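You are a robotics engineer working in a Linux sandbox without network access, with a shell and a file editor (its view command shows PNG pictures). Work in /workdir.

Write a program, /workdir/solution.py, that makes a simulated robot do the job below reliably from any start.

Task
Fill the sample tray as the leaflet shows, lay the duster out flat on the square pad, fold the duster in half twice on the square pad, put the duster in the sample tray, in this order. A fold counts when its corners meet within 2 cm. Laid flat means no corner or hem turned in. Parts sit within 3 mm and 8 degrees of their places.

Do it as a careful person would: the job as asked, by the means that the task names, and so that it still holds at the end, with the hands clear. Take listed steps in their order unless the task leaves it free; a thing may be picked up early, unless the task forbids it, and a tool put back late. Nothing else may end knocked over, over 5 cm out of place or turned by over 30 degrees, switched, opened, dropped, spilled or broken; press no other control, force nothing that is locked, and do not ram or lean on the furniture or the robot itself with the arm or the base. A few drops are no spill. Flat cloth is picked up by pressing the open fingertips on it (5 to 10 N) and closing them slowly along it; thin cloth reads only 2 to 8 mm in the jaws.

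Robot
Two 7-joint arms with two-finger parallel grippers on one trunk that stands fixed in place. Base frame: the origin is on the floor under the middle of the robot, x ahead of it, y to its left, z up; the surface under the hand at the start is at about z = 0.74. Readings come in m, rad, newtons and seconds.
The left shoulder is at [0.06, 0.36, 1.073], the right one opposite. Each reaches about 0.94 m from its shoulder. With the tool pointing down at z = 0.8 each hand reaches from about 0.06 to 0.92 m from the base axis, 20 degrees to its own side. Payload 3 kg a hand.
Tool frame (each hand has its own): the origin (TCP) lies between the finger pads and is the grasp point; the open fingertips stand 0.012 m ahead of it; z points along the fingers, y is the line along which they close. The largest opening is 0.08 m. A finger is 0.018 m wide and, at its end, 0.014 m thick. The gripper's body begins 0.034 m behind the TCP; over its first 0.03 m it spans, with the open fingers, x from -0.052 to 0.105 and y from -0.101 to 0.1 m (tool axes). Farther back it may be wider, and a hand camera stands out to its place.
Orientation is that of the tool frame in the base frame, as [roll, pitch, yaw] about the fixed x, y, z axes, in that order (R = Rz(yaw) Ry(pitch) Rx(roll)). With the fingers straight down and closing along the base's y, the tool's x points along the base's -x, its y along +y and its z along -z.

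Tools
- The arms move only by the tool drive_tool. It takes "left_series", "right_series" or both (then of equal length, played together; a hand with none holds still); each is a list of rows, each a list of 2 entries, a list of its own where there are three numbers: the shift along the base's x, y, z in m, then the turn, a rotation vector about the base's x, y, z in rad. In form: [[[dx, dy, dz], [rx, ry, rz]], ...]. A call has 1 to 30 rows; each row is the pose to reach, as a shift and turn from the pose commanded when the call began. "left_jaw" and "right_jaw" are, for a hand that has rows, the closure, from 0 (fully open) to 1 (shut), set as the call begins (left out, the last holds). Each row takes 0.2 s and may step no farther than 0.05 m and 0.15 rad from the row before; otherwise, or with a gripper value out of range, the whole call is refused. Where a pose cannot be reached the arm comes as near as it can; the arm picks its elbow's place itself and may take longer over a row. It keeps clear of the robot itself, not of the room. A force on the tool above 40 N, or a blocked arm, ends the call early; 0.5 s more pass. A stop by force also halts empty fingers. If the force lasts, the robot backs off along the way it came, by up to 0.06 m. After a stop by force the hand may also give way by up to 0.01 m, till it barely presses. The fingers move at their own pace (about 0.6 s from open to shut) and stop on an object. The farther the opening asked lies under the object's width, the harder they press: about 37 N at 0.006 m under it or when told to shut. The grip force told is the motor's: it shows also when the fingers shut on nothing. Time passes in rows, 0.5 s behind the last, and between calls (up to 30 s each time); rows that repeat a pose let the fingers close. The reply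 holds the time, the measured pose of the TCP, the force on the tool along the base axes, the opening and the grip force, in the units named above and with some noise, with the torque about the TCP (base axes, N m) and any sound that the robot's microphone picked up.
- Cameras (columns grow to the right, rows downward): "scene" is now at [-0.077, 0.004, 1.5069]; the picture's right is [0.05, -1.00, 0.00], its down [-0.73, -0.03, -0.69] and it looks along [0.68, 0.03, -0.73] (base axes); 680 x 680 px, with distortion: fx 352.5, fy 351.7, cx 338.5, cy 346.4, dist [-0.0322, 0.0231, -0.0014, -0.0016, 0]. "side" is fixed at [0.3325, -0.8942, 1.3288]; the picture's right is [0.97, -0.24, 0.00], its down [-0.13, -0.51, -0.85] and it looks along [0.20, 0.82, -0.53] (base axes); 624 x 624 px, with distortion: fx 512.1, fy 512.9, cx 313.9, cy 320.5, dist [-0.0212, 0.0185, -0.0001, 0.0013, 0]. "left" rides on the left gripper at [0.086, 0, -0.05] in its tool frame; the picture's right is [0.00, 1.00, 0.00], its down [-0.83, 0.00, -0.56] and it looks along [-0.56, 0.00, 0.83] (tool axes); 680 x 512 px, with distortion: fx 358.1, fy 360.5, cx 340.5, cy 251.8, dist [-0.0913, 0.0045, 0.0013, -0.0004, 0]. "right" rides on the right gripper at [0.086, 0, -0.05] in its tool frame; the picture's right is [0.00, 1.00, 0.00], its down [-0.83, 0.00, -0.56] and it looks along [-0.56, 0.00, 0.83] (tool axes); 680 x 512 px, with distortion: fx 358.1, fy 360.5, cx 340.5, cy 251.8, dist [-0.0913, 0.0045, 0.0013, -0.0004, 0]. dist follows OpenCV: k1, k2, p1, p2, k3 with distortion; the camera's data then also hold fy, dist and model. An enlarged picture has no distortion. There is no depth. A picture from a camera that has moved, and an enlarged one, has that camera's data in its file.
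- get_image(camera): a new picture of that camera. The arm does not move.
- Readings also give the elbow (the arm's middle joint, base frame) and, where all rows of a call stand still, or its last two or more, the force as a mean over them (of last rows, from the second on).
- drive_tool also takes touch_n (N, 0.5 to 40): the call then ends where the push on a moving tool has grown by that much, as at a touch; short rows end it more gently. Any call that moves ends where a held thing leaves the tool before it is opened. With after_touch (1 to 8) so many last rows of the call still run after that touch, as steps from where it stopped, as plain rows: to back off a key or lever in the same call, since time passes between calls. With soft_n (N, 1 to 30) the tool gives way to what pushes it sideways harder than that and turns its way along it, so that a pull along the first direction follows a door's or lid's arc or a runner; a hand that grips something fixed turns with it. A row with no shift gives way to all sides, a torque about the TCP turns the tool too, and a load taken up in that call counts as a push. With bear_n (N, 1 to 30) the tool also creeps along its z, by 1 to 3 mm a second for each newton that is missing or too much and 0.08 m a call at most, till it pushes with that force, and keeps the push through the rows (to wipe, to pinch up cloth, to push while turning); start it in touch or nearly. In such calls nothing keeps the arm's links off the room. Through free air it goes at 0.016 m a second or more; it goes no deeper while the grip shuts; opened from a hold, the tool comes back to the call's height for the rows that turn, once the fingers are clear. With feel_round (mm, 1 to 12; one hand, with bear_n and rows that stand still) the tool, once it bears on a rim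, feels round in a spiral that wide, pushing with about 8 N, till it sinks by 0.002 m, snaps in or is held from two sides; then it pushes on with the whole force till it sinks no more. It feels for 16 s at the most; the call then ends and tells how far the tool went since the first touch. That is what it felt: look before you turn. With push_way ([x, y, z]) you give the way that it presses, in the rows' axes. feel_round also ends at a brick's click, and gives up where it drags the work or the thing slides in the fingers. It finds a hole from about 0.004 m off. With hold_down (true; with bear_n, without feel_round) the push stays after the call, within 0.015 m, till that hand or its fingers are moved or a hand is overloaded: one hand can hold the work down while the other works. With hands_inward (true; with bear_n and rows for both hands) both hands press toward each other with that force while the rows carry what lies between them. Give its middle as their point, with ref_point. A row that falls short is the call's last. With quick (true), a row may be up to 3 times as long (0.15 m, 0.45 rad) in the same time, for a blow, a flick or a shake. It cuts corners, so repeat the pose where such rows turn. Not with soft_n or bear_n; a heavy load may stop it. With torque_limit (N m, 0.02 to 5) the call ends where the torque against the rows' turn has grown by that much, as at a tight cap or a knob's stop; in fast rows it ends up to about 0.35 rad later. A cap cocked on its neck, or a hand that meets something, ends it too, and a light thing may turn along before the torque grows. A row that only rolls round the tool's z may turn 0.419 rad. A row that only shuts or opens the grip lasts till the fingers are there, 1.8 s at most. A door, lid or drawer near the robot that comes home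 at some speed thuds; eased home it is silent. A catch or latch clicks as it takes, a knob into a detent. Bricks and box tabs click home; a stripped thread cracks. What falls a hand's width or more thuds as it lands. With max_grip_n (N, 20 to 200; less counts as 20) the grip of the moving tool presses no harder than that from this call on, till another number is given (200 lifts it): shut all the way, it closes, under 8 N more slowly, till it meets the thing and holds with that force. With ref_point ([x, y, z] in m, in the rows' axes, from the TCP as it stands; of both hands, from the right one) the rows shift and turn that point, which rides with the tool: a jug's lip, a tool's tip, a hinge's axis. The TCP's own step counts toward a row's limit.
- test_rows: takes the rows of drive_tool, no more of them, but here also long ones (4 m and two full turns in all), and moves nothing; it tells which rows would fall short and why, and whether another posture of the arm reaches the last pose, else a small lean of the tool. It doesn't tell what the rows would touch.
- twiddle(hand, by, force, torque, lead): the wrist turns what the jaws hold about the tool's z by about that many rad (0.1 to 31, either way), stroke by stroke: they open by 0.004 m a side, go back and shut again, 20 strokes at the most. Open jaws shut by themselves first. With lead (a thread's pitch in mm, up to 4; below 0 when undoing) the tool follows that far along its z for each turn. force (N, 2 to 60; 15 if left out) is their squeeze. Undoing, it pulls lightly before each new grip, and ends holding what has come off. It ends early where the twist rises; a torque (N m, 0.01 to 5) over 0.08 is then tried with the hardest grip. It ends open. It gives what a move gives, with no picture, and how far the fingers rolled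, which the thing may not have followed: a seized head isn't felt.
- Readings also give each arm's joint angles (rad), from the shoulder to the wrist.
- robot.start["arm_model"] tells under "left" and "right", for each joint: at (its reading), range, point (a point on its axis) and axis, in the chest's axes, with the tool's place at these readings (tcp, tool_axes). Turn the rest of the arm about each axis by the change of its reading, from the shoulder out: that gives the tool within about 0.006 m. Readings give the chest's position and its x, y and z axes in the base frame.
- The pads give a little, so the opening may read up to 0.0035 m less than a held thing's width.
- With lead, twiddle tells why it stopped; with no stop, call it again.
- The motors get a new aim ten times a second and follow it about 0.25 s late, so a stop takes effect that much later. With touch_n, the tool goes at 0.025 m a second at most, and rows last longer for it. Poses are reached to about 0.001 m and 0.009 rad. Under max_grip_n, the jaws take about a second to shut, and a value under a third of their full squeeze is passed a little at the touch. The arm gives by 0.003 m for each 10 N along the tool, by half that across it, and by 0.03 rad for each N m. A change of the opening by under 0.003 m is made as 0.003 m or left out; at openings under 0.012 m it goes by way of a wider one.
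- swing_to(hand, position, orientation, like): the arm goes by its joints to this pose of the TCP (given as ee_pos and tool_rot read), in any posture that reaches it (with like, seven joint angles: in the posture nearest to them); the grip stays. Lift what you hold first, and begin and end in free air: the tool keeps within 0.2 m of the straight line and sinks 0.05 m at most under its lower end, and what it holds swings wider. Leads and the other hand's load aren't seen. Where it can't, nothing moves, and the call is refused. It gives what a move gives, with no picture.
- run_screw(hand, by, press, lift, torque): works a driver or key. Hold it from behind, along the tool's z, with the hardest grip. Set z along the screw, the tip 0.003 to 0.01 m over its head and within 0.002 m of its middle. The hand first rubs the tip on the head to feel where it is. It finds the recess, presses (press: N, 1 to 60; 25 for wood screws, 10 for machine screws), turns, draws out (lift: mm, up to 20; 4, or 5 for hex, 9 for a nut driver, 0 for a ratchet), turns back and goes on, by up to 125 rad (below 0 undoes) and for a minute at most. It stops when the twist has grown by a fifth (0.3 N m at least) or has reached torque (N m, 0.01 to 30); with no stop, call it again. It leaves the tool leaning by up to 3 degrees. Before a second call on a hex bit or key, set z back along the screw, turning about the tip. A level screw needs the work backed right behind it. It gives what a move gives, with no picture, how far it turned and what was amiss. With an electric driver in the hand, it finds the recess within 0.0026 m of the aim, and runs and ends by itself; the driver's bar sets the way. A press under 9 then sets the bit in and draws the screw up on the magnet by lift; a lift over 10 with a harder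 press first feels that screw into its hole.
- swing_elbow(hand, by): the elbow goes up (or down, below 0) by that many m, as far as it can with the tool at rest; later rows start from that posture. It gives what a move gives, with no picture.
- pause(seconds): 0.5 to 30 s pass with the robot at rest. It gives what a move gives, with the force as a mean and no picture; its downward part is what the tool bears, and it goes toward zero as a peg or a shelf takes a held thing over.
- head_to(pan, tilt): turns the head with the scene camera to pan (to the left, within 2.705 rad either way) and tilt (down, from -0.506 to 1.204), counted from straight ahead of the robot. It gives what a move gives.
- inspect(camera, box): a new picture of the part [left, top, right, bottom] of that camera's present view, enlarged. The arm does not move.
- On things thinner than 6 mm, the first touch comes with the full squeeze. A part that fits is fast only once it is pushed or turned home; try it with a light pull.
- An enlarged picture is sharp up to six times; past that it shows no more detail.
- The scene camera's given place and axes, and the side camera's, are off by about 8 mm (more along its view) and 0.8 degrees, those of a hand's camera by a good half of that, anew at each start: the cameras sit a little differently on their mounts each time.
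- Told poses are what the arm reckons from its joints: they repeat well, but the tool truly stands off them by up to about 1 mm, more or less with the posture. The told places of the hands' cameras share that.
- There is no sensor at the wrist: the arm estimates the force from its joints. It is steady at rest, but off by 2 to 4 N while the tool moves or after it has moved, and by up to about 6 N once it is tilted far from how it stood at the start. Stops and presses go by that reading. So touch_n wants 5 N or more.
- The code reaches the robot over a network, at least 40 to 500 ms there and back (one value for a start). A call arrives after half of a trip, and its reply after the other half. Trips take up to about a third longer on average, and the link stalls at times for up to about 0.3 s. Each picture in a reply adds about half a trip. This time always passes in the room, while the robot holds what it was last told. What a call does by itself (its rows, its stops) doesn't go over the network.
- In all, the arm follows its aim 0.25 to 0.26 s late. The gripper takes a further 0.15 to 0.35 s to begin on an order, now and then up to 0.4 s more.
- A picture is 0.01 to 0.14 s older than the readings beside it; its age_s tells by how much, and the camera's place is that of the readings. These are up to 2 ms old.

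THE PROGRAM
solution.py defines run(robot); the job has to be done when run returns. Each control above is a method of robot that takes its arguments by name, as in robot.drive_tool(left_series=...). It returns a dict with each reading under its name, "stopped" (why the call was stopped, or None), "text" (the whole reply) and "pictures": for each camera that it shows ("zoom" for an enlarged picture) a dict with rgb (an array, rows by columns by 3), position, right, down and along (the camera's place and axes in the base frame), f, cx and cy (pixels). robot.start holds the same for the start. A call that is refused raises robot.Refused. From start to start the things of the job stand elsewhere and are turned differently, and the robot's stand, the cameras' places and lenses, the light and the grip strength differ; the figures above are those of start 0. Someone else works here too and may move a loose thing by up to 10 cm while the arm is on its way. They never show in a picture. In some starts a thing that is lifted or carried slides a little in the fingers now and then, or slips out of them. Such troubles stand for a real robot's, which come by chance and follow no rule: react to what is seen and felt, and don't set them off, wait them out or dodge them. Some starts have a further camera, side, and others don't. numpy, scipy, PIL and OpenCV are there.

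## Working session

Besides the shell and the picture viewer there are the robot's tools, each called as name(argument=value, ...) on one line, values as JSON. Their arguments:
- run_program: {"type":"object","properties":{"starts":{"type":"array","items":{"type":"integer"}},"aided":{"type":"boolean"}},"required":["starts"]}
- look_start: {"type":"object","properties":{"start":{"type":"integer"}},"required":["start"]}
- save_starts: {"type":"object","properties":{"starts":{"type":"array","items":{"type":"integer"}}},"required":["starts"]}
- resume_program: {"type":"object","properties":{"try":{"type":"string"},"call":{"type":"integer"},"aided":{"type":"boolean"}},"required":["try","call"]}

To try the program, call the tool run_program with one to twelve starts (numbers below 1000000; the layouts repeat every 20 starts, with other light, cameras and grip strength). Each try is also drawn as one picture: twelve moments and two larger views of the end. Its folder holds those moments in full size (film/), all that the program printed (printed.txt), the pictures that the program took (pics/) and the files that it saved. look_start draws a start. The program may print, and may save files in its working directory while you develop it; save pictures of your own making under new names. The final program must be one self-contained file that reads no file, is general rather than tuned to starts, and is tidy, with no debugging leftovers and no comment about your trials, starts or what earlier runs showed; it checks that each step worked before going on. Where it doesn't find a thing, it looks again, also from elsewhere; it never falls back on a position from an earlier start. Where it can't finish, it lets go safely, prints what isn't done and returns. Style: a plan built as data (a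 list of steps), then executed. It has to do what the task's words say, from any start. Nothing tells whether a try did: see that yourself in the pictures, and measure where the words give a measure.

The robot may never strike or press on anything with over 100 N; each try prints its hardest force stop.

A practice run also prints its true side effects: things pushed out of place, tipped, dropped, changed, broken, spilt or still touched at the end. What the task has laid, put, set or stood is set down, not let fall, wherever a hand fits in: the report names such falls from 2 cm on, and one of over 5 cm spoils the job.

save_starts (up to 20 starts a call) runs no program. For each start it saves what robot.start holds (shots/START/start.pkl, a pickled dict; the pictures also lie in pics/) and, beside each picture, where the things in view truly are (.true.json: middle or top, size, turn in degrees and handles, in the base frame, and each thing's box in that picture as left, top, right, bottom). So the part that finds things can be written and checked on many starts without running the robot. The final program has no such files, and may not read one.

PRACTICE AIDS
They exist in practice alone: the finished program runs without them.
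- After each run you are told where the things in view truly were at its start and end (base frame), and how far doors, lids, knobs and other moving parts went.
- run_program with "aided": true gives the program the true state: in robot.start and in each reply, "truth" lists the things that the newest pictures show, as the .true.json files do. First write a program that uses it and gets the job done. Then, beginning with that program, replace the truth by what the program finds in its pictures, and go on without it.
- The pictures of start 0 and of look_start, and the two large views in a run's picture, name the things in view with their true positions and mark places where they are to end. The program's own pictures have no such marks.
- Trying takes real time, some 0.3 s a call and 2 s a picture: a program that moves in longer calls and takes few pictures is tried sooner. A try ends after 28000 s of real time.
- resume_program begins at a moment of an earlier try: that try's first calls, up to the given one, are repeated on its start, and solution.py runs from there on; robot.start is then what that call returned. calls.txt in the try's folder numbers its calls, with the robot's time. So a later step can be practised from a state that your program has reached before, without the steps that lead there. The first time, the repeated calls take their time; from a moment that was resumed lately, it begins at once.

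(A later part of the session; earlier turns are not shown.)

```bash
cd /workdir; mkdir -p dev view; cat > dev/summ.py <<'E'
import json,glob,pickle
for s in range(20):
    th={}
    for f in glob.glob(f'shots/{s}/pics/*.true.json'):
        for t in json.load(open(f))['things']:
            th[(t['name'],'top' in t)]=t
    d=pickle.load(open(f'shots/{s}/start.pkl','rb'))
    print('==',s,list(d['pictures']),d['left_ee_pos'],d['right_ee_pos'],d['head pan, tilt'], d['chest position'])
    for k,t in th.items():
        if 'lens' in k[0] or 'reflector' in k[0]: continue
        print('   ',{a:b for a,b in t.items() if a not in('box','tilt','corners')})
    print('   ',[(k[0].replace(' sample ','-')[:-3],t['centre'][:2]) for k,t in th.items() if 'lens' in k[0] or 'reflector' in k[0]], set((tuple(t['size']),t['tilt']) for k,t in th.items() if 'lens' in k[0] or 'reflector' in k[0]))
E
python3 dev/summ.py
python3 -c "
import cv2,numpy as np
for b in range(2):
    ims=[cv2.imread(f'shots/{s}/pics/000_scene.png')[170:470,60:660] for s in range(b*10,b*10+10)]
    ims+=[ims[0]*0]*2
    cv2.imwrite(f'view/all{b}.png',np.vstack([np.hstack(ims[i:i+3]) for i in range(0,12,3)]))
"
```

```text
== 0 ['scene', 'right', 'left', 'side'] [0.6191, 0.2704, 1.0677] [0.5517, -0.3462, 1.0716] [0.047, 0.815] [-0.0001, 0.0001, 1.0729]
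    {'name': 'duster', 'centre': [0.693, 0.518, 0.754], 'top_z': 0.789, 'own_corners': [[0.639, 0.593, 0.741], [0.629, 0.509, 0.741], [0.766, 0.445, 0.742], [0.812, 0.573, 0.741]], 'lies_open': 0.36}
    {'name': 'square pad', 'top': [0.6, 0.225, 0.742], 'size': [0.336, 0.336], 'yaw': -90.0}
    {'name': 'sample tray', 'top': [0.667, -0.11, 0.745], 'size': [0.26, 0.193], 'yaw': -90.0}
    {'name': 'sample tray', 'centre': [0.6, -0.11, 0.754], 'size': [0.27, 0.336, 0.028], 'yaw': -90.0, 'foot_top_z': [0.74, 0.768]}
    [('gold-reflec', [0.425, -0.36]), ('white-reflec', [0.524, -0.363]), ('silver-reflec', [0.629, -0.297]), ('brown-reflec', [0.779, -0.44]), ('black-reflec', [0.79, -0.361]), ('blue-l', [0.816, -0.209]), ('pink-l', [0.667, -0.404]), ('red-l', [0.707, -0.334]), ('purple-l', [0.43, -0.474]), ('yellow-l', [0.508, -0.426]), ('green-l', [0.795, -0.297])] {((0.038, 0.038, 0.029), 0), ((0.027, 0.027, 0.021), 0)}
== 1 ['scene', 'right', 'left', 'side'] [0.5825, 0.2777, 1.0095] [0.5589, -0.2265, 0.9938] [0.106, 0.939] [-0.0, 0.0001, 1.0731]
    {'name': 'duster', 'centre': [0.49, 0.509, 0.754], 'top_z': 0.793, 'own_corners': [[0.47, 0.59, 0.741], [0.414, 0.528, 0.741], [0.545, 0.42, 0.743], [0.608, 0.482, 0.741]], 'lies_open': 0.36}
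    {'name': 'square pad', 'top': [0.5, 0.225, 0.742], 'size': [0.336, 0.336], 'yaw': -90.0}
    {'name': 'sample tray', 'top': [0.567, -0.11, 0.745], 'size': [0.26, 0.193], 'yaw': -90.0}
    {'name': 'sample tray', 'centre': [0.5, -0.11, 0.754], 'size': [0.27, 0.336, 0.028], 'yaw': -90.0, 'foot_top_z': [0.74, 0.768]}
    {'name': 'sample tray leaflet', 'centre': [0.85, -0.162, 0.873], 'size': [0.42, 0.193, 0.265], 'yaw': -90.0, 'foot_top_z': [0.74, 1.005]}
    [('gold-reflec', [0.341, -0.322]), ('white-reflec', [0.451, -0.336]), ('silver-reflec', [0.64, -0.442]), ('brown-reflec', [0.504, -0.482]), ('black-reflec', [0.69, -0.352]), ('blue-l', [0.579, -0.445]), ('pink-l', [0.525, -0.355]), ('red-l', [0.4, -0.471]), ('purple-l', [0.599, -0.296]), ('yellow-l', [0.534, -0.3]), ('green-l', [0.709, -0.179])] {((0.038, 0.038, 0.029), 0), ((0.027, 0.027, 0.021), 0)}
== 2 ['scene', 'right', 'left', 'side'] [0.6538, 0.12, 1.0128] [0.4343, -0.3873, 1.0635] [-0.073, 0.728] [-0.0001, 0.0001, 1.0729]
    {'name': 'duster', 'centre': [0.624, 0.401, 0.755], 'top_z': 0.8, 'own_corners': [[0.551, 0.478, 0.741], [0.566, 0.385, 0.741], [0.704, 0.328, 0.742], [0.696, 0.498, 0.741]], 'lies_open': 0.36}
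    {'name': 'square pad', 'top': [0.55, 0.125, 0.742], 'size': [0.336, 0.336], 'yaw': -90.0}
    {'name': 'sample tray', 'top': [0.617, -0.21, 0.745], 'size': [0.26, 0.193], 'yaw': -90.0}
    {'name': 'sample tray', 'centre': [0.55, -0.21, 0.754], 'size': [0.27, 0.336, 0.028], 'yaw': -90.0, 'foot_top_z': [0.74, 0.768]}
    {'name': 'sample tray leaflet', 'centre': [0.87, -0.14, 0.873], 'size': [0.42, 0.193, 0.265], 'yaw': -81.0, 'foot_top_z': [0.74, 1.005]}
    [('gold-reflec', [0.539, -0.476]), ('white-reflec', [0.646, -0.527]), ('silver-reflec', [0.682, -0.46]), ('brown-reflec', [0.566, -0.406]), ('black-reflec', [0.762, -0.51]), ('blue-l', [0.435, -0.469]), ('pink-l', [0.504, -0.555]), ('red-l', [0.651, -0.597]), ('purple-l', [0.754, -0.396]), ('yellow-l', [0.442, -0.559]), ('green-l', [0.702, -0.572])] {((0.038, 0.038, 0.029), 0), ((0.027, 0.027, 0.021), 0)}
== 3 ['scene', 'right', 'left', 'side'] [0.6244, 0.0176, 0.9843] [0.4978, -0.3956, 1.0604] [-0.093, 0.806] [0.0, -0.0002, 1.073]
    {'name': 'duster', 'centre': [0.604, 0.394, 0.754], 'top_z': 0.783, 'own_corners': [[0.561, 0.469, 0.741], [0.535, 0.389, 0.741], [0.667, 0.304, 0.741], [0.645, 0.385, 0.759]], 'lies_open': 0.34}
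    {'name': 'square pad', 'top': [0.6, 0.075, 0.742], 'size': [0.336, 0.336], 'yaw': -90.0}
    {'name': 'sample tray', 'top': [0.667, -0.26, 0.745], 'size': [0.26, 0.193], 'yaw': -90.0}
    {'name': 'sample tray', 'centre': [0.6, -0.26, 0.754], 'size': [0.27, 0.336, 0.028], 'yaw': -90.0, 'foot_top_z': [0.74, 0.768]}
    [('gold-reflec', [0.486, -0.447]), ('white-reflec', [0.514, -0.619]), ('silver-reflec', [0.61, -0.456]), ('brown-reflec', [0.707, -0.509]), ('black-reflec', [0.908, -0.576]), ('blue-l', [0.523, -0.508]), ('pink-l', [0.554, -0.45]), ('red-l', [0.431, -0.515]), ('purple-l', [0.615, -0.526]), ('yellow-l', [0.789, -0.503]), ('green-l', [0.634, -0.589])] {((0.038, 0.038, 0.029), 0), ((0.027, 0.027, 0.021), 0)}
== 4 ['scene', 'right', 'left', 'side'] [0.5223, 0.0371, 0.9784] [0.5369, -0.395, 1.0015] [-0.105, 0.827] [-0.0001, -0.0, 1.073]
    {'name': 'duster', 'centre': [0.691, 0.379, 0.756], 'top_z': 0.809, 'own_corners': [[0.671, 0.45, 0.741], [0.63, 0.378, 0.741], [0.721, 0.273, 0.741], [0.817, 0.391, 0.741]], 'lies_open': 0.3}
    {'name': 'square pad', 'top': [0.6, 0.075, 0.742], 'size': [0.336, 0.336], 'yaw': -90.0}
    {'name': 'sample tray', 'top': [0.667, -0.26, 0.745], 'size': [0.26, 0.193], 'yaw': -90.0}
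    {'name': 'sample tray', 'centre': [0.6, -0.26, 0.754], 'size': [0.27, 0.336, 0.028], 'yaw': -90.0, 'foot_top_z': [0.74, 0.768]}
    [('gold-reflec', [0.468, -0.597]), ('white-reflec', [0.519, -0.444]), ('silver-reflec', [0.601, -0.529]), ('brown-reflec', [0.811, -0.596]), ('black-reflec', [0.678, -0.451]), ('blue-l', [0.601, -0.454]), ('pink-l', [0.587, -0.636]), ('red-l', [0.666, -0.517]), ('purple-l', [0.804, -0.455]), ('yellow-l', [0.758, -0.506]), ('green-l', [0.744, -0.442])] {((0.038, 0.038, 0.029), 0), ((0.027, 0.027, 0.021), 0)}
== 5 ['scene', 'right', 'left', 'side'] [0.547, 0.1903, 0.9879] [0.5335, -0.3816, 1.0256] [0.045, 0.902] [-0.0004, -0.0, 1.073]
    {'name': 'duster', 'centre': [0.439, 0.455, 0.754], 'top_z': 0.783, 'own_corners': [[0.385, 0.526, 0.741], [0.363, 0.448, 0.741], [0.515, 0.386, 0.741], [0.49, 0.529, 0.741]], 'lies_open': 0.39}
    {'name': 'square pad', 'top': [0.45, 0.175, 0.742], 'size': [0.336, 0.336], 'yaw': -90.0}
    {'name': 'sample tray', 'top': [0.517, -0.16, 0.745], 'size': [0.26, 0.193], 'yaw': -90.0}
    {'name': 'sample tray', 'centre': [0.45, -0.16, 0.754], 'size': [0.27, 0.336, 0.028], 'yaw': -90.0, 'foot_top_z': [0.74, 0.768]}
    {'name': 'sample tray leaflet', 'centre': [0.78, -0.094, 0.873], 'size': [0.42, 0.193, 0.265], 'yaw': -102.0, 'foot_top_z': [0.74, 1.005]}
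    [('gold-reflec', [0.662, -0.368]), ('white-reflec', [0.564, -0.459]), ('silver-reflec', [0.474, -0.375]), ('brown-reflec', [0.493, -0.476]), ('black-reflec', [0.553, -0.37]), ('blue-l', [0.528, -0.556]), ('pink-l', [0.312, -0.359]), ('red-l', [0.409, -0.381]), ('purple-l', [0.414, -0.431]), ('yellow-l', [0.585, -0.535]), ('green-l', [0.732, -0.387])] {((0.038, 0.038, 0.029), 0), ((0.027, 0.027, 0.021), 0)}
== 6 ['scene', 'right', 'left', 'side'] [0.6239, 0.1423, 0.9902] [0.5499, -0.4172, 0.996] [-0.009, 0.941] [0.0, -0.0002, 1.0729]
    {'name': 'duster', 'centre': [0.594, 0.476, 0.753], 'top_z': 0.786, 'own_corners': [[0.541, 0.539, 0.741], [0.518, 0.456, 0.742], [0.674, 0.396, 0.741], [0.636, 0.492, 0.748]], 'lies_open': 0.39}
    {'name': 'square pad', 'top': [0.5, 0.175, 0.742], 'size': [0.336, 0.336], 'yaw': -90.0}
    {'name': 'sample tray', 'top': [0.567, -0.16, 0.745], 'size': [0.26, 0.193], 'yaw': -90.0}
    {'name': 'sample tray', 'centre': [0.5, -0.16, 0.754], 'size': [0.27, 0.336, 0.028], 'yaw': -90.0, 'foot_top_z': [0.74, 0.768]}
    {'name': 'sample tray leaflet', 'centre': [0.856, -0.18, 0.873], 'size': [0.42, 0.193, 0.265], 'yaw': -86.0, 'foot_top_z': [0.74, 1.005]}
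    [('gold-reflec', [0.518, -0.546]), ('white-reflec', [0.451, -0.338]), ('silver-reflec', [0.53, -0.448]), ('brown-reflec', [0.664, -0.529]), ('black-reflec', [0.694, -0.379]), ('blue-l', [0.427, -0.431]), ('pink-l', [0.532, -0.363]), ('red-l', [0.339, -0.449]), ('purple-l', [0.354, -0.385]), ('yellow-l', [0.389, -0.337]), ('green-l', [0.606, -0.384])] {((0.038, 0.038, 0.029), 0), ((0.027, 0.027, 0.021), 0)}
== 7 ['scene', 'right', 'left', 'side'] [0.483, 0.0454, 0.9772] [0.2988, -0.7055, 0.9991] [-0.052, 0.883] [-0.0001, -0.0003, 1.0731]
    {'name': 'duster', 'centre': [0.685, 0.425, 0.755], 'top_z': 0.788, 'own_corners': [[0.637, 0.495, 0.741], [0.615, 0.421, 0.741], [0.773, 0.329, 0.741], [0.798, 0.502, 0.742]], 'lies_open': 0.45}
    {'name': 'square pad', 'top': [0.65, 0.125, 0.742], 'size': [0.336, 0.336], 'yaw': -90.0}
    {'name': 'sample tray', 'top': [0.717, -0.21, 0.745], 'size': [0.26, 0.193], 'yaw': -90.0}
    {'name': 'sample tray', 'centre': [0.65, -0.21, 0.754], 'size': [0.27, 0.336, 0.028], 'yaw': -90.0, 'foot_top_z': [0.74, 0.768]}
    [('gold-reflec', [0.659, -0.483]), ('white-reflec', [0.581, -0.412]), ('silver-reflec', [0.67, -0.411]), ('brown-reflec', [0.752, -0.504]), ('black-reflec', [0.772, -0.576]), ('blue-l', [0.861, -0.372]), ('pink-l', [0.536, -0.612]), ('red-l', [0.488, -0.448]), ('purple-l', [0.726, -0.4]), ('yellow-l', [0.526, -0.539]), ('green-l', [0.822, -0.47])] {((0.038, 0.038, 0.029), 0), ((0.027, 0.027, 0.021), 0)}
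== 8 ['scene', 'right', 'left', 'side'] [0.5366, 0.1217, 0.9782] [0.5608, -0.4148, 1.0326] [-0.087, 0.826] [0.0, -0.0001, 1.0731]
    {'name': 'duster', 'centre': [0.607, 0.392, 0.755], 'top_z': 0.781, 'own_corners': [[0.565, 0.457, 0.741], [0.535, 0.386, 0.741], [0.658, 0.295, 0.742], [0.633, 0.411, 0.758]], 'lies_open': 0.37}
    {'name': 'square pad', 'top': [0.6, 0.075, 0.742], 'size': [0.336, 0.336], 'yaw': -90.0}
    {'name': 'sample tray', 'top': [0.667, -0.26, 0.745], 'size': [0.26, 0.193], 'yaw': -90.0}
    {'name': 'sample tray', 'centre': [0.6, -0.26, 0.754], 'size': [0.27, 0.336, 0.028], 'yaw': -90.0, 'foot_top_z': [0.74, 0.768]}
    [('gold-reflec', [0.54, -0.456]), ('white-reflec', [0.571, -0.535]), ('silver-reflec', [0.784, -0.476]), ('brown-reflec', [0.46, -0.578]), ('black-reflec', [0.72, -0.457]), ('blue-l', [0.507, -0.512]), ('pink-l', [0.472, -0.462]), ('red-l', [0.664, -0.521]), ('purple-l', [0.657, -0.47]), ('yellow-l', [0.811, -0.596]), ('green-l', [0.809, -0.351])] {((0.038, 0.038, 0.029), 0), ((0.027, 0.027, 0.021), 0)}
== 9 ['scene', 'right', 'left', 'side'] [0.5859, 0.0259, 1.0151] [0.4223, -0.5227, 1.0433] [-0.18, 0.946] [-0.0, -0.0001, 1.0729]
    {'name': 'duster', 'centre': [0.541, 0.327, 0.756], 'top_z': 0.792, 'own_corners': [[0.516, 0.395, 0.741], [0.475, 0.328, 0.742], [0.597, 0.248, 0.741], [0.651, 0.41, 0.745]], 'lies_open': 0.37}
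    {'name': 'square pad', 'top': [0.5, 0.025, 0.742], 'size': [0.336, 0.336], 'yaw': -90.0}
    {'name': 'sample tray', 'top': [0.567, -0.31, 0.745], 'size': [0.26, 0.193], 'yaw': -90.0}
    {'name': 'sample tray', 'centre': [0.5, -0.31, 0.754], 'size': [0.27, 0.336, 0.028], 'yaw': -90.0, 'foot_top_z': [0.74, 0.768]}
    {'name': 'sample tray leaflet', 'centre': [0.854, -0.266, 0.873], 'size': [0.42, 0.193, 0.265], 'yaw': -96.0, 'foot_top_z': [0.74, 1.005]}
    [('gold-reflec', [0.403, -0.516]), ('white-reflec', [0.588, -0.691]), ('silver-reflec', [0.64, -0.62]), ('brown-reflec', [0.352, -0.6]), ('black-reflec', [0.592, -0.52]), ('blue-l', [0.444, -0.597]), ('pink-l', [0.464, -0.529]), ('red-l', [0.425, -0.712]), ('purple-l', [0.662, -0.501]), ('yellow-l', [0.525, -0.718]), ('green-l', [0.677, -0.557])] {((0.038, 0.038, 0.029), 0), ((0.027, 0.027, 0.021), 0)}
== 10 ['scene', 'right', 'left', 'side'] [0.4786, 0.0769, 1.0296] [0.4775, -0.32, 1.0681] [-0.093, 0.962] [0.0, 0.0, 1.0731]
    {'name': 'duster', 'centre': [0.503, 0.403, 0.757], 'top_z': 0.803, 'own_corners': [[0.461, 0.494, 0.741], [0.445, 0.395, 0.741], [0.584, 0.317, 0.741], [0.595, 0.478, 0.741]], 'lies_open': 0.35}
    {'name': 'square pad', 'top': [0.45, 0.125, 0.742], 'size': [0.336, 0.336], 'yaw': -90.0}
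    {'name': 'sample tray', 'top': [0.517, -0.21, 0.745], 'size': [0.26, 0.193], 'yaw': -90.0}
    {'name': 'sample tray', 'centre': [0.45, -0.21, 0.754], 'size': [0.27, 0.336, 0.028], 'yaw': -90.0, 'foot_top_z': [0.74, 0.768]}
    {'name': 'sample tray leaflet', 'centre': [0.782, -0.198, 0.873], 'size': [0.42, 0.193, 0.265], 'yaw': -101.0, 'foot_top_z': [0.74, 1.005]}
    [('gold-reflec', [0.471, -0.571]), ('white-reflec', [0.452, -0.386]), ('silver-reflec', [0.486, -0.483]), ('brown-reflec', [0.573, -0.569]), ('black-reflec', [0.526, -0.41]), ('blue-l', [0.393, -0.5]), ('pink-l', [0.712, -0.486]), ('red-l', [0.284, -0.575]), ('purple-l', [0.621, -0.484]), ('yellow-l', [0.309, -0.458]), ('green-l', [0.378, -0.438])] {((0.038, 0.038, 0.029), 0), ((0.027, 0.027, 0.021), 0)}
== 11 ['scene', 'right', 'left', 'side'] [0.4814, -0.0605, 0.9912] [0.2044, -0.7534, 1.0333] [-0.251, 0.873] [0.0001, -0.0001, 1.0731]
    {'name': 'duster', 'centre': [0.574, 0.249, 0.753], 'top_z': 0.783, 'own_corners': [[0.523, 0.324, 0.741], [0.504, 0.244, 0.741], [0.651, 0.176, 0.741], [0.681, 0.311, 0.741]], 'lies_open': 0.39}
    {'name': 'square pad', 'top': [0.6, -0.025, 0.742], 'size': [0.336, 0.336], 'yaw': -90.0}
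    {'name': 'sample tray', 'top': [0.667, -0.36, 0.745], 'size': [0.26, 0.193], 'yaw': -90.0}
    {'name': 'sample tray', 'centre': [0.6, -0.36, 0.754], 'size': [0.27, 0.336, 0.028], 'yaw': -90.0, 'foot_top_z': [0.74, 0.768]}
    [('gold-reflec', [0.49, -0.545]), ('white-reflec', [0.678, -0.72]), ('silver-reflec', [0.561, -0.74]), ('brown-reflec', [0.769, -0.7]), ('black-reflec', [0.641, -0.634]), ('blue-l', [0.528, -0.605]), ('pink-l', [0.433, -0.588]), ('red-l', [0.449, -0.643]), ('purple-l', [0.622, -0.568]), ('yellow-l', [0.7, -0.64]), ('green-l', [0.455, -0.699])] {((0.038, 0.038, 0.029), 0), ((0.027, 0.027, 0.021), 0)}
== 12 ['scene', 'right', 'left', 'side'] [0.4814, 0.0584, 1.0437] [0.4431, -0.3039, 1.0558] [-0.068, 0.967] [0.0, -0.0001, 1.0729]
    {'name': 'duster', 'centre': [0.535, 0.419, 0.757], 'top_z': 0.798, 'own_corners': [[0.532, 0.492, 0.741], [0.479, 0.433, 0.741], [0.588, 0.346, 0.742], [0.61, 0.508, 0.742]], 'lies_open': 0.35}
    {'name': 'square pad', 'top': [0.5, 0.125, 0.742], 'size': [0.336, 0.336], 'yaw': -90.0}
    {'name': 'sample tray', 'top': [0.567, -0.21, 0.745], 'size': [0.26, 0.193], 'yaw': -90.0}
    {'name': 'sample tray', 'centre': [0.5, -0.21, 0.754], 'size': [0.27, 0.336, 0.028], 'yaw': -90.0, 'foot_top_z': [0.74, 0.768]}
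    [('gold-reflec', [0.33, -0.466]), ('white-reflec', [0.524, -0.461]), ('silver-reflec', [0.418, -0.404]), ('brown-reflec', [0.505, -0.546]), ('black-reflec', [0.709, -0.289]), ('blue-l', [0.662, -0.546]), ('pink-l', [0.398, -0.53]), ('red-l', [0.45, -0.573]), ('purple-l', [0.704, -0.38]), ('yellow-l', [0.516, -0.394]), ('green-l', [0.591, -0.492])] {((0.038, 0.038, 0.029), 0), ((0.027, 0.027, 0.021), 0)}
== 13 ['scene', 'right', 'left', 'side'] [0.52, 0.1426, 1.0099] [0.65, -0.2554, 1.0064] [0.028, 0.667] [-0.0001, 0.0001, 1.0732]
    {'name': 'duster', 'centre': [0.65, 0.514, 0.756], 'top_z': 0.79, 'own_corners': [[0.545, 0.549, 0.741], [0.579, 0.503, 0.741], [0.739, 0.455, 0.741], [0.69, 0.639, 0.741]], 'lies_open': 0.4}
    {'name': 'square pad', 'top': [0.6, 0.225, 0.742], 'size': [0.336, 0.336], 'yaw': -90.0}
    {'name': 'sample tray', 'top': [0.667, -0.11, 0.745], 'size': [0.26, 0.193], 'yaw': -90.0}
    {'name': 'sample tray', 'centre': [0.6, -0.11, 0.754], 'size': [0.27, 0.336, 0.028], 'yaw': -90.0, 'foot_top_z': [0.74, 0.768]}
    {'name': 'sample tray leaflet', 'centre': [0.959, -0.2, 0.873], 'size': [0.42, 0.193, 0.265], 'yaw': -94.0, 'foot_top_z': [0.74, 1.005]}
    [('gold-reflec', [0.465, -0.304]), ('white-reflec', [0.679, -0.359]), ('silver-reflec', [0.539, -0.424]), ('brown-reflec', [0.734, -0.429]), ('black-reflec', [0.632, -0.454]), ('blue-l', [0.423, -0.377]), ('pink-l', [0.527, -0.485]), ('red-l', [0.43, -0.483]), ('purple-l', [0.815, -0.26]), ('yellow-l', [0.745, -0.353]), ('green-l', [0.537, -0.306])] {((0.038, 0.038, 0.029), 0), ((0.027, 0.027, 0.021), 0)}
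== 14 ['scene', 'right', 'left', 'side'] [0.6186, 0.2174, 0.9876] [0.5613, -0.3326, 1.0704] [-0.065, 0.728] [0.0, 0.0, 1.0729]
    {'name': 'duster', 'centre': [0.682, 0.44, 0.756], 'top_z': 0.795, 'own_corners': [[0.646, 0.508, 0.741], [0.619, 0.435, 0.742], [0.748, 0.372, 0.741], [0.767, 0.538, 0.745]], 'lies_open': 0.35}
    {'name': 'square pad', 'top': [0.6, 0.175, 0.742], 'size': [0.336, 0.336], 'yaw': -90.0}
    {'name': 'sample tray', 'top': [0.666, -0.16, 0.745], 'size': [0.26, 0.193], 'yaw': -90.0}
    {'name': 'sample tray', 'centre': [0.6, -0.16, 0.754], 'size': [0.27, 0.336, 0.028], 'yaw': -90.0, 'foot_top_z': [0.74, 0.768]}
    [('gold-reflec', [0.594, -0.419]), ('white-reflec', [0.703, -0.455]), ('silver-reflec', [0.499, -0.561]), ('brown-reflec', [0.744, -0.551]), ('black-reflec', [0.751, -0.337]), ('blue-l', [0.786, -0.45]), ('pink-l', [0.663, -0.395]), ('red-l', [0.534, -0.382]), ('purple-l', [0.547, -0.492]), ('yellow-l', [0.477, -0.448]), ('green-l', [0.444, -0.367])] {((0.038, 0.038, 0.029), 0), ((0.027, 0.027, 0.021), 0)}
== 15 ['scene', 'right', 'left', 'side'] [0.6197, 0.1658, 1.0749] [0.4767, -0.3199, 1.0273] [-0.051, 0.979] [0.0, 0.0001, 1.0731]
    {'name': 'duster', 'centre': [0.515, 0.45, 0.754], 'top_z': 0.786, 'own_corners': [[0.459, 0.517, 0.741], [0.453, 0.434, 0.741], [0.586, 0.379, 0.742], [0.603, 0.549, 0.741]], 'lies_open': 0.4}
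    {'name': 'square pad', 'top': [0.45, 0.175, 0.742], 'size': [0.336, 0.336], 'yaw': -90.0}
    {'name': 'sample tray', 'top': [0.517, -0.16, 0.745], 'size': [0.26, 0.193], 'yaw': -90.0}
    {'name': 'sample tray', 'centre': [0.45, -0.16, 0.754], 'size': [0.27, 0.336, 0.028], 'yaw': -90.0, 'foot_top_z': [0.74, 0.768]}
    {'name': 'sample tray leaflet', 'centre': [0.8, -0.211, 0.873], 'size': [0.42, 0.193, 0.265], 'yaw': -90.0, 'foot_top_z': [0.74, 1.005]}
    [('gold-reflec', [0.305, -0.511]), ('white-reflec', [0.658, -0.481]), ('silver-reflec', [0.303, -0.367]), ('brown-reflec', [0.47, -0.422]), ('black-reflec', [0.552, -0.384]), ('blue-l', [0.472, -0.504]), ('pink-l', [0.666, -0.418]), ('red-l', [0.387, -0.391]), ('purple-l', [0.447, -0.331]), ('yellow-l', [0.296, -0.426]), ('green-l', [0.539, -0.485])] {((0.038, 0.038, 0.029), 0), ((0.027, 0.027, 0.021), 0)}
== 16 ['scene', 'right', 'left', 'side'] [0.4077, 0.049, 1.0514] [0.5105, -0.4389, 0.9869] [-0.143, 0.873] [-0.0001, -0.0002, 1.0729]
    {'name': 'duster', 'centre': [0.636, 0.357, 0.753], 'top_z': 0.787, 'own_corners': [[0.561, 0.407, 0.741], [0.57, 0.332, 0.741], [0.725, 0.305, 0.741], [0.746, 0.436, 0.741]], 'lies_open': 0.36}
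    {'name': 'square pad', 'top': [0.55, 0.075, 0.742], 'size': [0.336, 0.336], 'yaw': -90.0}
    {'name': 'sample tray', 'top': [0.617, -0.26, 0.745], 'size': [0.26, 0.193], 'yaw': -90.0}
    {'name': 'sample tray', 'centre': [0.55, -0.26, 0.754], 'size': [0.27, 0.336, 0.028], 'yaw': -90.0, 'foot_top_z': [0.74, 0.768]}
    [('gold-reflec', [0.388, -0.466]), ('white-reflec', [0.498, -0.457]), ('silver-reflec', [0.441, -0.605]), ('brown-reflec', [0.752, -0.435]), ('black-reflec', [0.529, -0.636]), ('blue-l', [0.451, -0.515]), ('pink-l', [0.656, -0.464]), ('red-l', [0.618, -0.606]), ('purple-l', [0.554, -0.491]), ('yellow-l', [0.776, -0.488]), ('green-l', [0.79, -0.549])] {((0.038, 0.038, 0.029), 0), ((0.027, 0.027, 0.021), 0)}
== 17 ['scene', 'right', 'left', 'side'] [0.5579, 0.1752, 1.0351] [0.538, -0.3379, 0.999] [-0.024, 0.831] [0.0001, -0.0, 1.073]
    {'name': 'duster', 'centre': [0.593, 0.453, 0.756], 'top_z': 0.793, 'own_corners': [[0.508, 0.518, 0.741], [0.534, 0.448, 0.742], [0.67, 0.359, 0.741], [0.666, 0.563, 0.741]], 'lies_open': 0.36}
    {'name': 'square pad', 'top': [0.55, 0.175, 0.742], 'size': [0.336, 0.336], 'yaw': -90.0}
    {'name': 'sample tray', 'top': [0.617, -0.16, 0.745], 'size': [0.26, 0.193], 'yaw': -90.0}
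    {'name': 'sample tray', 'centre': [0.55, -0.16, 0.754], 'size': [0.27, 0.336, 0.028], 'yaw': -90.0, 'foot_top_z': [0.74, 0.768]}
    {'name': 'sample tray leaflet', 'centre': [0.887, -0.148, 0.873], 'size': [0.42, 0.193, 0.265], 'yaw': -91.0, 'foot_top_z': [0.74, 1.005]}
    [('gold-reflec', [0.554, -0.485]), ('white-reflec', [0.438, -0.549]), ('silver-reflec', [0.664, -0.494]), ('brown-reflec', [0.568, -0.356]), ('black-reflec', [0.479, -0.437]), ('blue-l', [0.64, -0.408]), ('pink-l', [0.413, -0.421]), ('red-l', [0.728, -0.428]), ('purple-l', [0.836, -0.42]), ('yellow-l', [0.727, -0.378]), ('green-l', [0.674, -0.337])] {((0.038, 0.038, 0.029), 0), ((0.027, 0.027, 0.021), 0)}
== 18 ['scene', 'right', 'left', 'side'] [0.5726, 0.1725, 1.034] [0.5788, -0.3202, 0.9854] [-0.003, 0.99] [-0.0001, 0.0002, 1.073]
    {'name': 'duster', 'centre': [0.561, 0.469, 0.754], 'top_z': 0.787, 'own_corners': [[0.496, 0.54, 0.741], [0.491, 0.46, 0.741], [0.647, 0.394, 0.742], [0.665, 0.535, 0.742]], 'lies_open': 0.4}
    {'name': 'square pad', 'top': [0.6, 0.175, 0.742], 'size': [0.336, 0.336], 'yaw': -90.0}
    {'name': 'sample tray', 'top': [0.667, -0.16, 0.745], 'size': [0.26, 0.193], 'yaw': -90.0}
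    {'name': 'sample tray', 'centre': [0.6, -0.16, 0.754], 'size': [0.27, 0.336, 0.028], 'yaw': -90.0, 'foot_top_z': [0.74, 0.768]}
    {'name': 'sample tray leaflet', 'centre': [0.92, -0.16, 0.873], 'size': [0.42, 0.193, 0.265], 'yaw': -80.0, 'foot_top_z': [0.74, 1.005]}
    [('gold-reflec', [0.439, -0.37]), ('white-reflec', [0.654, -0.461]), ('silver-reflec', [0.748, -0.429]), ('brown-reflec', [0.443, -0.453]), ('black-reflec', [0.84, -0.473]), ('blue-l', [0.703, -0.335]), ('pink-l', [0.446, -0.524]), ('red-l', [0.695, -0.402]), ('purple-l', [0.586, -0.501]), ('yellow-l', [0.623, -0.348]), ('green-l', [0.761, -0.48])] {((0.038, 0.038, 0.029), 0), ((0.027, 0.027, 0.021), 0)}
== 19 ['scene', 'right', 'left', 'side'] [0.4799, 0.0712, 1.0219] [0.5355, -0.4118, 0.997] [0.052, 0.909] [-0.0, -0.0, 1.0729]
    {'name': 'duster', 'centre': [0.532, 0.485, 0.755], 'top_z': 0.79, 'own_corners': [[0.465, 0.575, 0.741], [0.469, 0.479, 0.741], [0.619, 0.42, 0.741], [0.648, 0.525, 0.741]], 'lies_open': 0.35}
    {'name': 'square pad', 'top': [0.5, 0.175, 0.742], 'size': [0.336, 0.336], 'yaw': -90.0}
    {'name': 'sample tray', 'top': [0.567, -0.16, 0.745], 'size': [0.26, 0.193], 'yaw': -90.0}
    {'name': 'sample tray', 'centre': [0.5, -0.16, 0.754], 'size': [0.27, 0.336, 0.028], 'yaw': -90.0, 'foot_top_z': [0.74, 0.768]}
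    [('gold-reflec', [0.607, -0.455]), ('white-reflec', [0.55, -0.35]), ('silver-reflec', [0.519, -0.434]), ('brown-reflec', [0.797, -0.454]), ('black-reflec', [0.531, -0.515]), ('blue-l', [0.386, -0.399]), ('pink-l', [0.67, -0.345]), ('red-l', [0.374, -0.346]), ('purple-l', [0.464, -0.426]), ('yellow-l', [0.411, -0.48]), ('green-l', [0.6, -0.518])] {((0.038, 0.038, 0.029), 0), ((0.027, 0.027, 0.021), 0)}
```

View /workdir/view/all0.png

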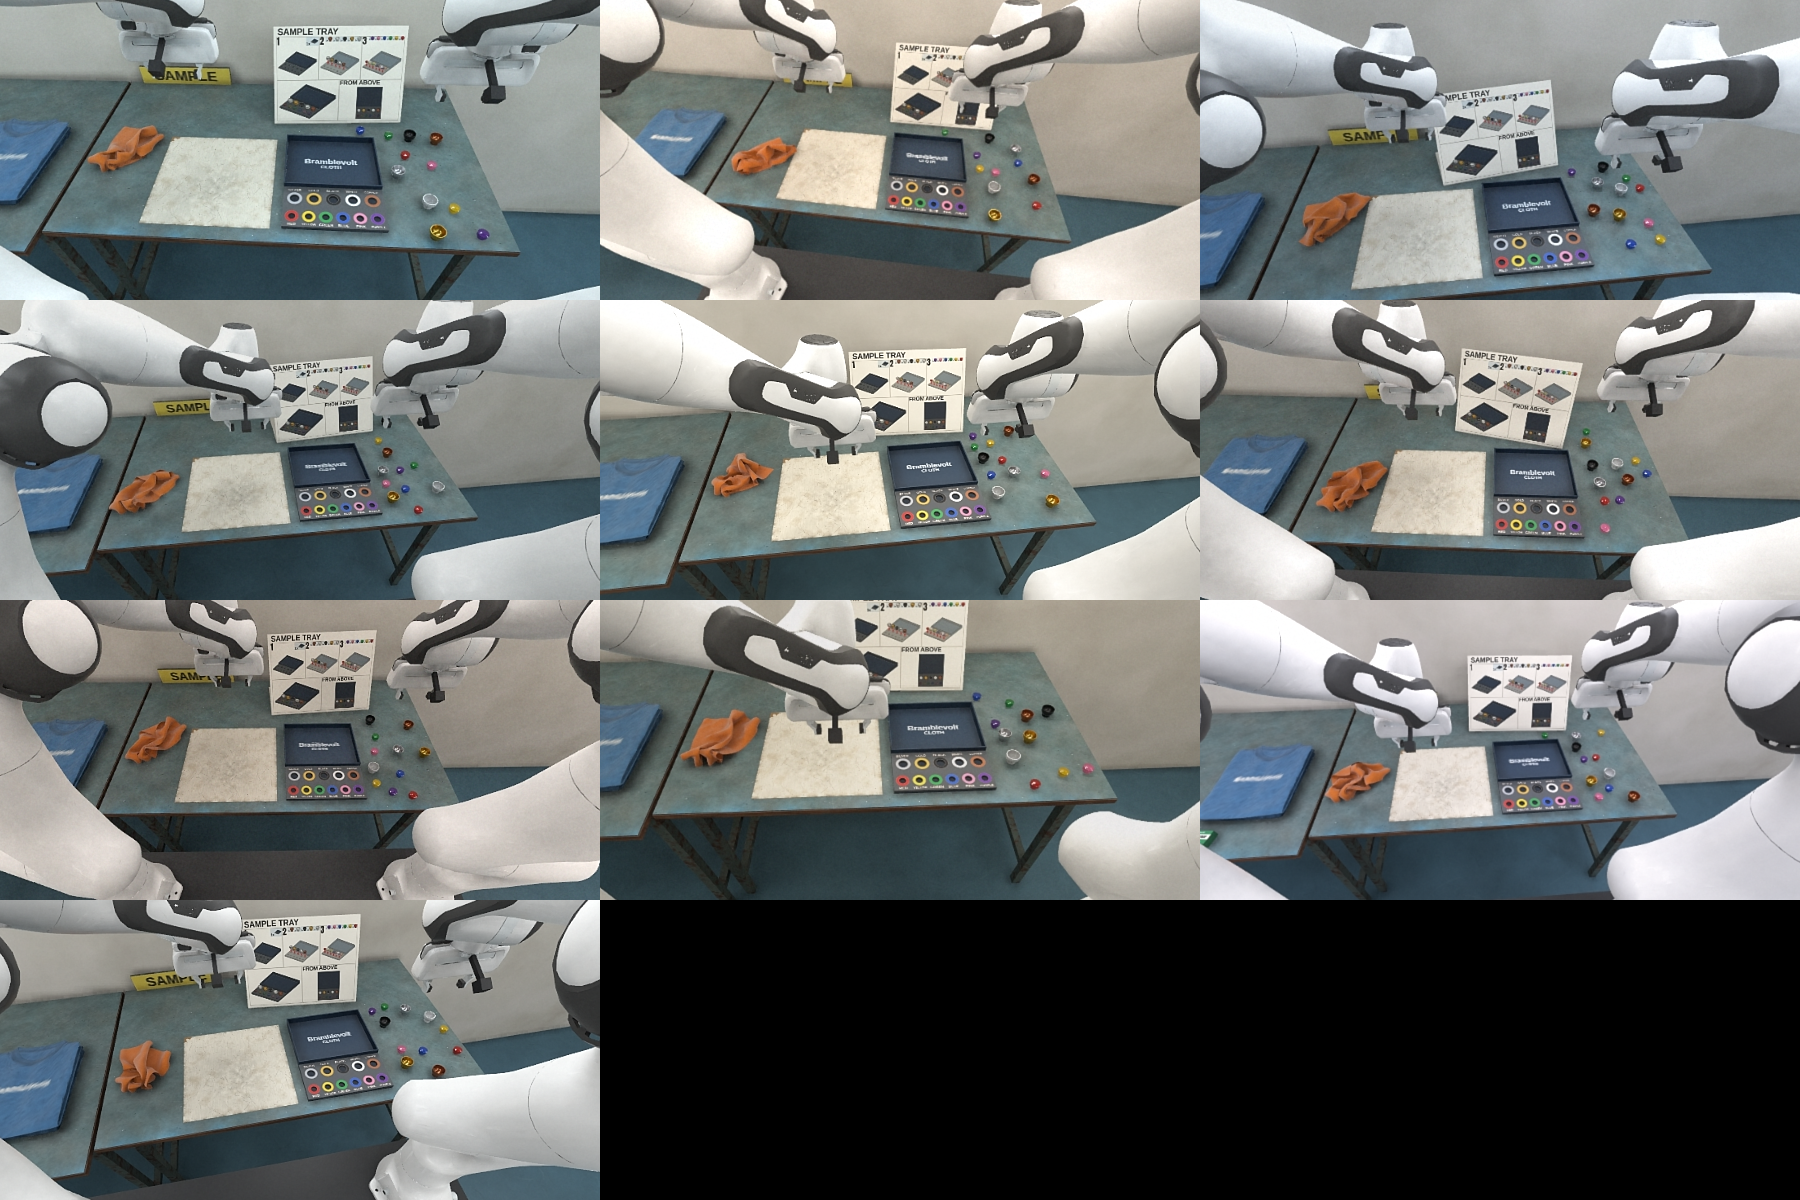

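View /workdir/view/all1.png

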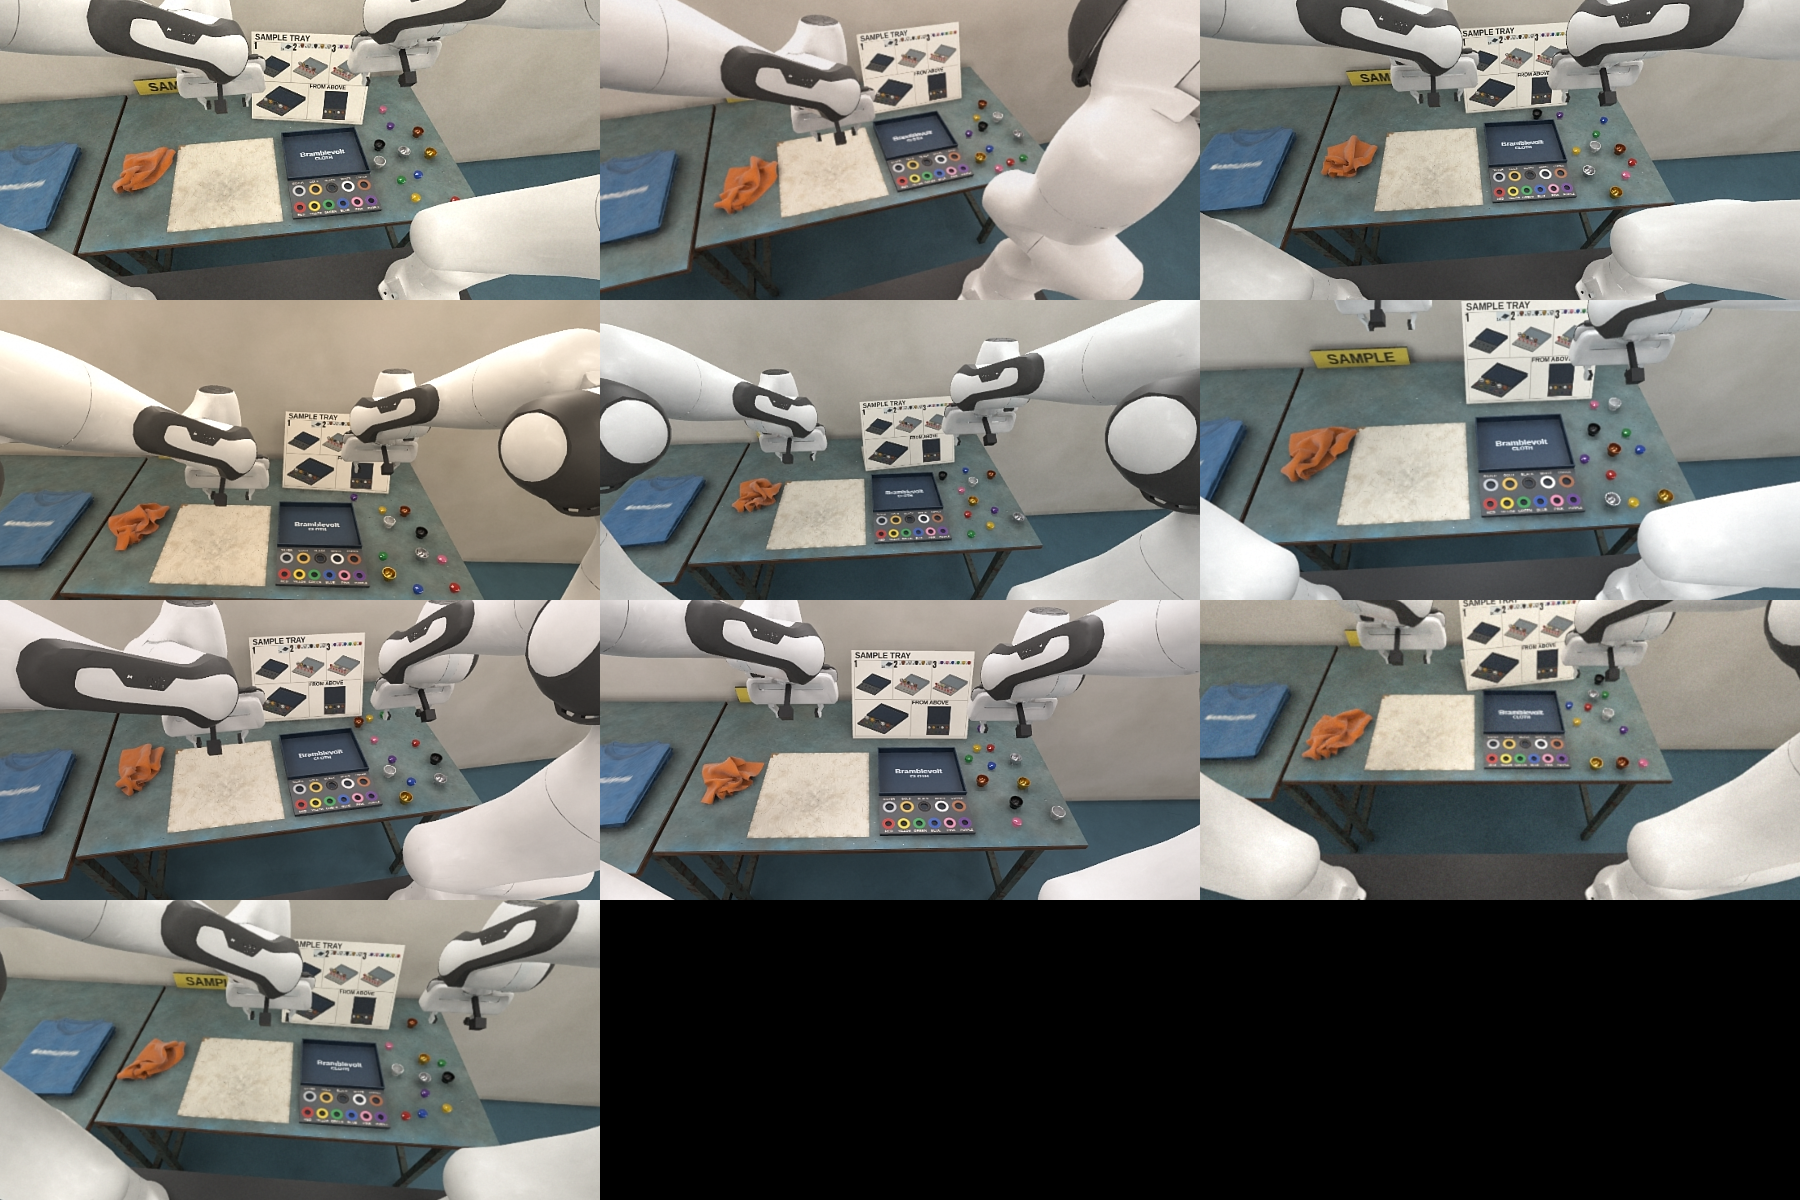

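```bash
cd /workdir; cat > solution.py <<'E'
import numpy as np, cv2, pickle
from scipy.spatial.transform import Rotation as Rot
def run(robot):
    st=robot.start
    print(st.keys())
    print(st.get('truth'))
    r=robot.inspect(camera='scene',box=[325,185,475,300])
    print(r['text']); print({k:(v if k!='rgb' else v.shape) for k,v in r['pictures']['zoom'].items()})
    r=robot.inspect(camera='scene',box=[372,198,425,250])
    r=robot.inspect(camera='scene',box=[415,198,470,250])
    r=robot.inspect(camera='scene',box=[330,245,400,295])
    r=robot.inspect(camera='scene',box=[395,245,470,295])
    r=robot.inspect(camera='side',box=[250,290,470,430])
    r=robot.inspect(camera='side',box=[260,400,400,540])
    r=robot.inspect(camera='side',box=[420,340,560,480])
    r=robot.inspect(camera='side',box=[430,170,624,410])
    r=robot.drive_tool(right_series=[[[-0.01*i,0.0,-0.02*i],[0,0,0]] for i in range(1,11)])
    print(r['text']); print(r.keys(), r['pictures'].keys())
    r=robot.get_image(camera='right')
    print(r['text']); print(r.keys(), r['pictures'].keys())
    r=robot.drive_tool(right_series=[[[0.005*i,0.024*i,0],[0,0,0]] for i in range(1,11)])
    r=robot.get_image(camera='right')
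    r=robot.pause(seconds=0.5)
    print(r['text']); print(r.keys(), r['pictures'].keys())
    r=robot.test_rows(right_series=[[[0.5,0,0],[0,0,0]]])
    print(r)
E
```

```text
(no output)
```

run_program(starts=[0], aided=true)

```text
start 0: the program ran to its end; ended at 7 s after 15 calls; force stops 0; side effects: none; picture: runs/002_start0/film.png
truly, at the start (base frame, m): gold sample reflector middle [0.425, -0.36, 0.754], turned -36.0 degrees; white sample reflector middle [0.524, -0.363, 0.754], turned -171.0 degrees; silver sample reflector middle [0.629, -0.297, 0.754], turned -92.0 degrees; brown sample reflector middle [0.779, -0.44, 0.754], turned -75.0 degrees; black sample reflector middle [0.79, -0.361, 0.754], turned -107.0 degrees; blue sample lens middle [0.816, -0.209, 0.751], turned 6.0 degrees; pink sample lens middle [0.667, -0.404, 0.751], turned 147.0 degrees; red sample lens middle [0.707, -0.334, 0.751], turned 170.0 degrees; purple sample lens middle [0.43, -0.474, 0.751], turned 30.0 degrees; yellow sample lens middle [0.508, -0.426, 0.751], turned 78.0 degrees; green sample lens middle [0.795, -0.297, 0.751], turned 84.0 degrees; duster middle [0.693, 0.518, 0.754], its own corners [[0.639, 0.593, 0.741], [0.629, 0.509, 0.741], [0.766, 0.445, 0.742], [0.812, 0.573, 0.741]], 36% lying open; square pad top [0.6, 0.225, 0.742], turned -90.0 degrees; sample tray top [0.667, -0.11, 0.745], turned -90.0 degrees; sample tray middle [0.6, -0.11, 0.754], turned -90.0 degrees
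truly, at the end (base frame, m): gold sample reflector middle [0.425, -0.36, 0.754], turned -36.0 degrees; white sample reflector middle [0.524, -0.363, 0.754], turned -171.0 degrees; silver sample reflector middle [0.629, -0.297, 0.754], turned -92.0 degrees; brown sample reflector middle [0.779, -0.44, 0.754], turned -75.0 degrees; black sample reflector middle [0.79, -0.361, 0.754], turned -107.0 degrees; blue sample lens middle [0.816, -0.209, 0.751], turned 6.0 degrees; pink sample lens middle [0.667, -0.404, 0.751], turned 147.0 degrees; red sample lens middle [0.707, -0.334, 0.751], turned 170.0 degrees; purple sample lens middle [0.43, -0.474, 0.751], turned 30.0 degrees; yellow sample lens middle [0.508, -0.426, 0.751], turned 78.0 degrees; green sample lens middle [0.795, -0.297, 0.751], turned 84.0 degrees; duster middle [0.693, 0.518, 0.754], its own corners [[0.639, 0.593, 0.741], [0.629, 0.509, 0.741], [0.766, 0.445, 0.742], [0.812, 0.573, 0.741]], 36% lying open; square pad top [0.6, 0.225, 0.742], turned -90.0 degrees; sample tray top [0.667, -0.11, 0.745], turned -90.0 degrees; sample tray middle [0.6, -0.11, 0.754], turned -90.0 degrees
reaches the last pose from here)', 'right hand would fall short': 'row 1 (row 1: the arm is stretched; short by 0.175 m and 0.0 rad; no clear posture reaches the last pose from here)', 'truth': [{'name': 'gold sample reflector', 'centre': [0.425, -0.36, 0.754], 'size': [0.038, 0.038, 0.029], 'yaw': -36.0, 'tilt': 0, 'foot_top_z': [0.74, 0.769]}, {'name': 'white sample reflector', 'centre': [0.524, -0.363, 0.754], 'size': [0.038, 0.038, 0.029], 'yaw': -171.0, 'tilt': 0, 'foot_top_z': [0.74, 0.769]}, {'name': 'silver sample reflector', 'centre': [0.629, -0.297, 0.754], 'size': [0.038, 0.038, 0.029], 'yaw': -92.0, 'tilt':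 0, 'foot_top_z': [0.74, 0.769]}, {'name': 'brown sample reflector', 'centre': [0.779, -0.44, 0.754], 'size': [0.038, 0.038, 0.029], 'yaw': -75.0, 'tilt': 0, 'foot_top_z': [0.74, 0.769]}, {'name': 'black sample reflector', 'centre': [0.79, -0.361, 0.754], 'size': [0.038, 0.038, 0.029], 'yaw': -107.0, 'tilt': 0, 'foot_top_z': [0.74, 0.769]}, {'name': 'blue sample lens', 'centre': [0.816, -0.209, 0.751], 'size': [0.027, 0.027, 0.021], 'yaw': 6.0, 'tilt': 0, 'foot_top_z': [0.74, 0.761]}, {'name': 'pink sample lens', 'centre': [0.667, -0.404, 0.751], 'size': [0.027, 0.027, 0.021], 'yaw': 147.0, 'tilt': 0, 'foot_top_z': [0.74, 0.761]}, {'name': 'red sample lens', 'centre': [0.707, -0.334, 0.751], 'size': [0.027, 0.027, 0.021], 'yaw': 170.0, 'tilt': 0, 'foot_top_z': [0.74, 0.761]}, {'name': 'purple sample lens', 'centre': [0.43, -0.474, 0.751], 'size': [0.027, 0.027, 0.021], 'yaw': 30.0, 'tilt': 0, 'foot_top_z': [0.74, 0.761]}, {'name': 'yellow sample lens', 'centre': [0.508, -0.426, 0.751], 'size': [0.027, 0.027, 0.021], 'yaw': 78.0, 'tilt': 0, 'foot_top_z': [0.74, 0.761]}, {'name': 'green sample lens', 'centre': [0.795, -0.297, 0.751], 'size': [0.027, 0.027, 0.021], 'yaw': 84.0, 'tilt': 0, 'foot_top_z': [0.74, 0.761]}, {'name': 'duster', 'centre': [0.693, 0.518, 0.754], 'corners': [[0.613, 0.528, 0.744], [0.763, 0.421, 0.751], [0.812, 0.573, 0.741], [0.617, 0.6, 0.772]], 'top_z': 0.789, 'own_corners': [[0.639, 0.593, 0.741], [0.629, 0.509, 0.741], [0.766, 0.445, 0.742], [0.812, 0.573, 0.741]], 'lies_open': 0.36}, {'name': 'square pad', 'top': [0.6, 0.225, 0.742], 'size': [0.336, 0.336], 'yaw': -90.0}, {'name': 'sample tray', 'top': [0.667, -0.11, 0.745], 'size': [0.26, 0.193], 'yaw': -90.0}, {'name': 'sample tray', 'centre': [0.6, -0.11, 0.754], 'size': [0.27, 0.336, 0.028],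 'yaw': -90.0, 'tilt': 0, 'foot_top_z': [0.74, 0.768]}], 'pictures': {}}
```

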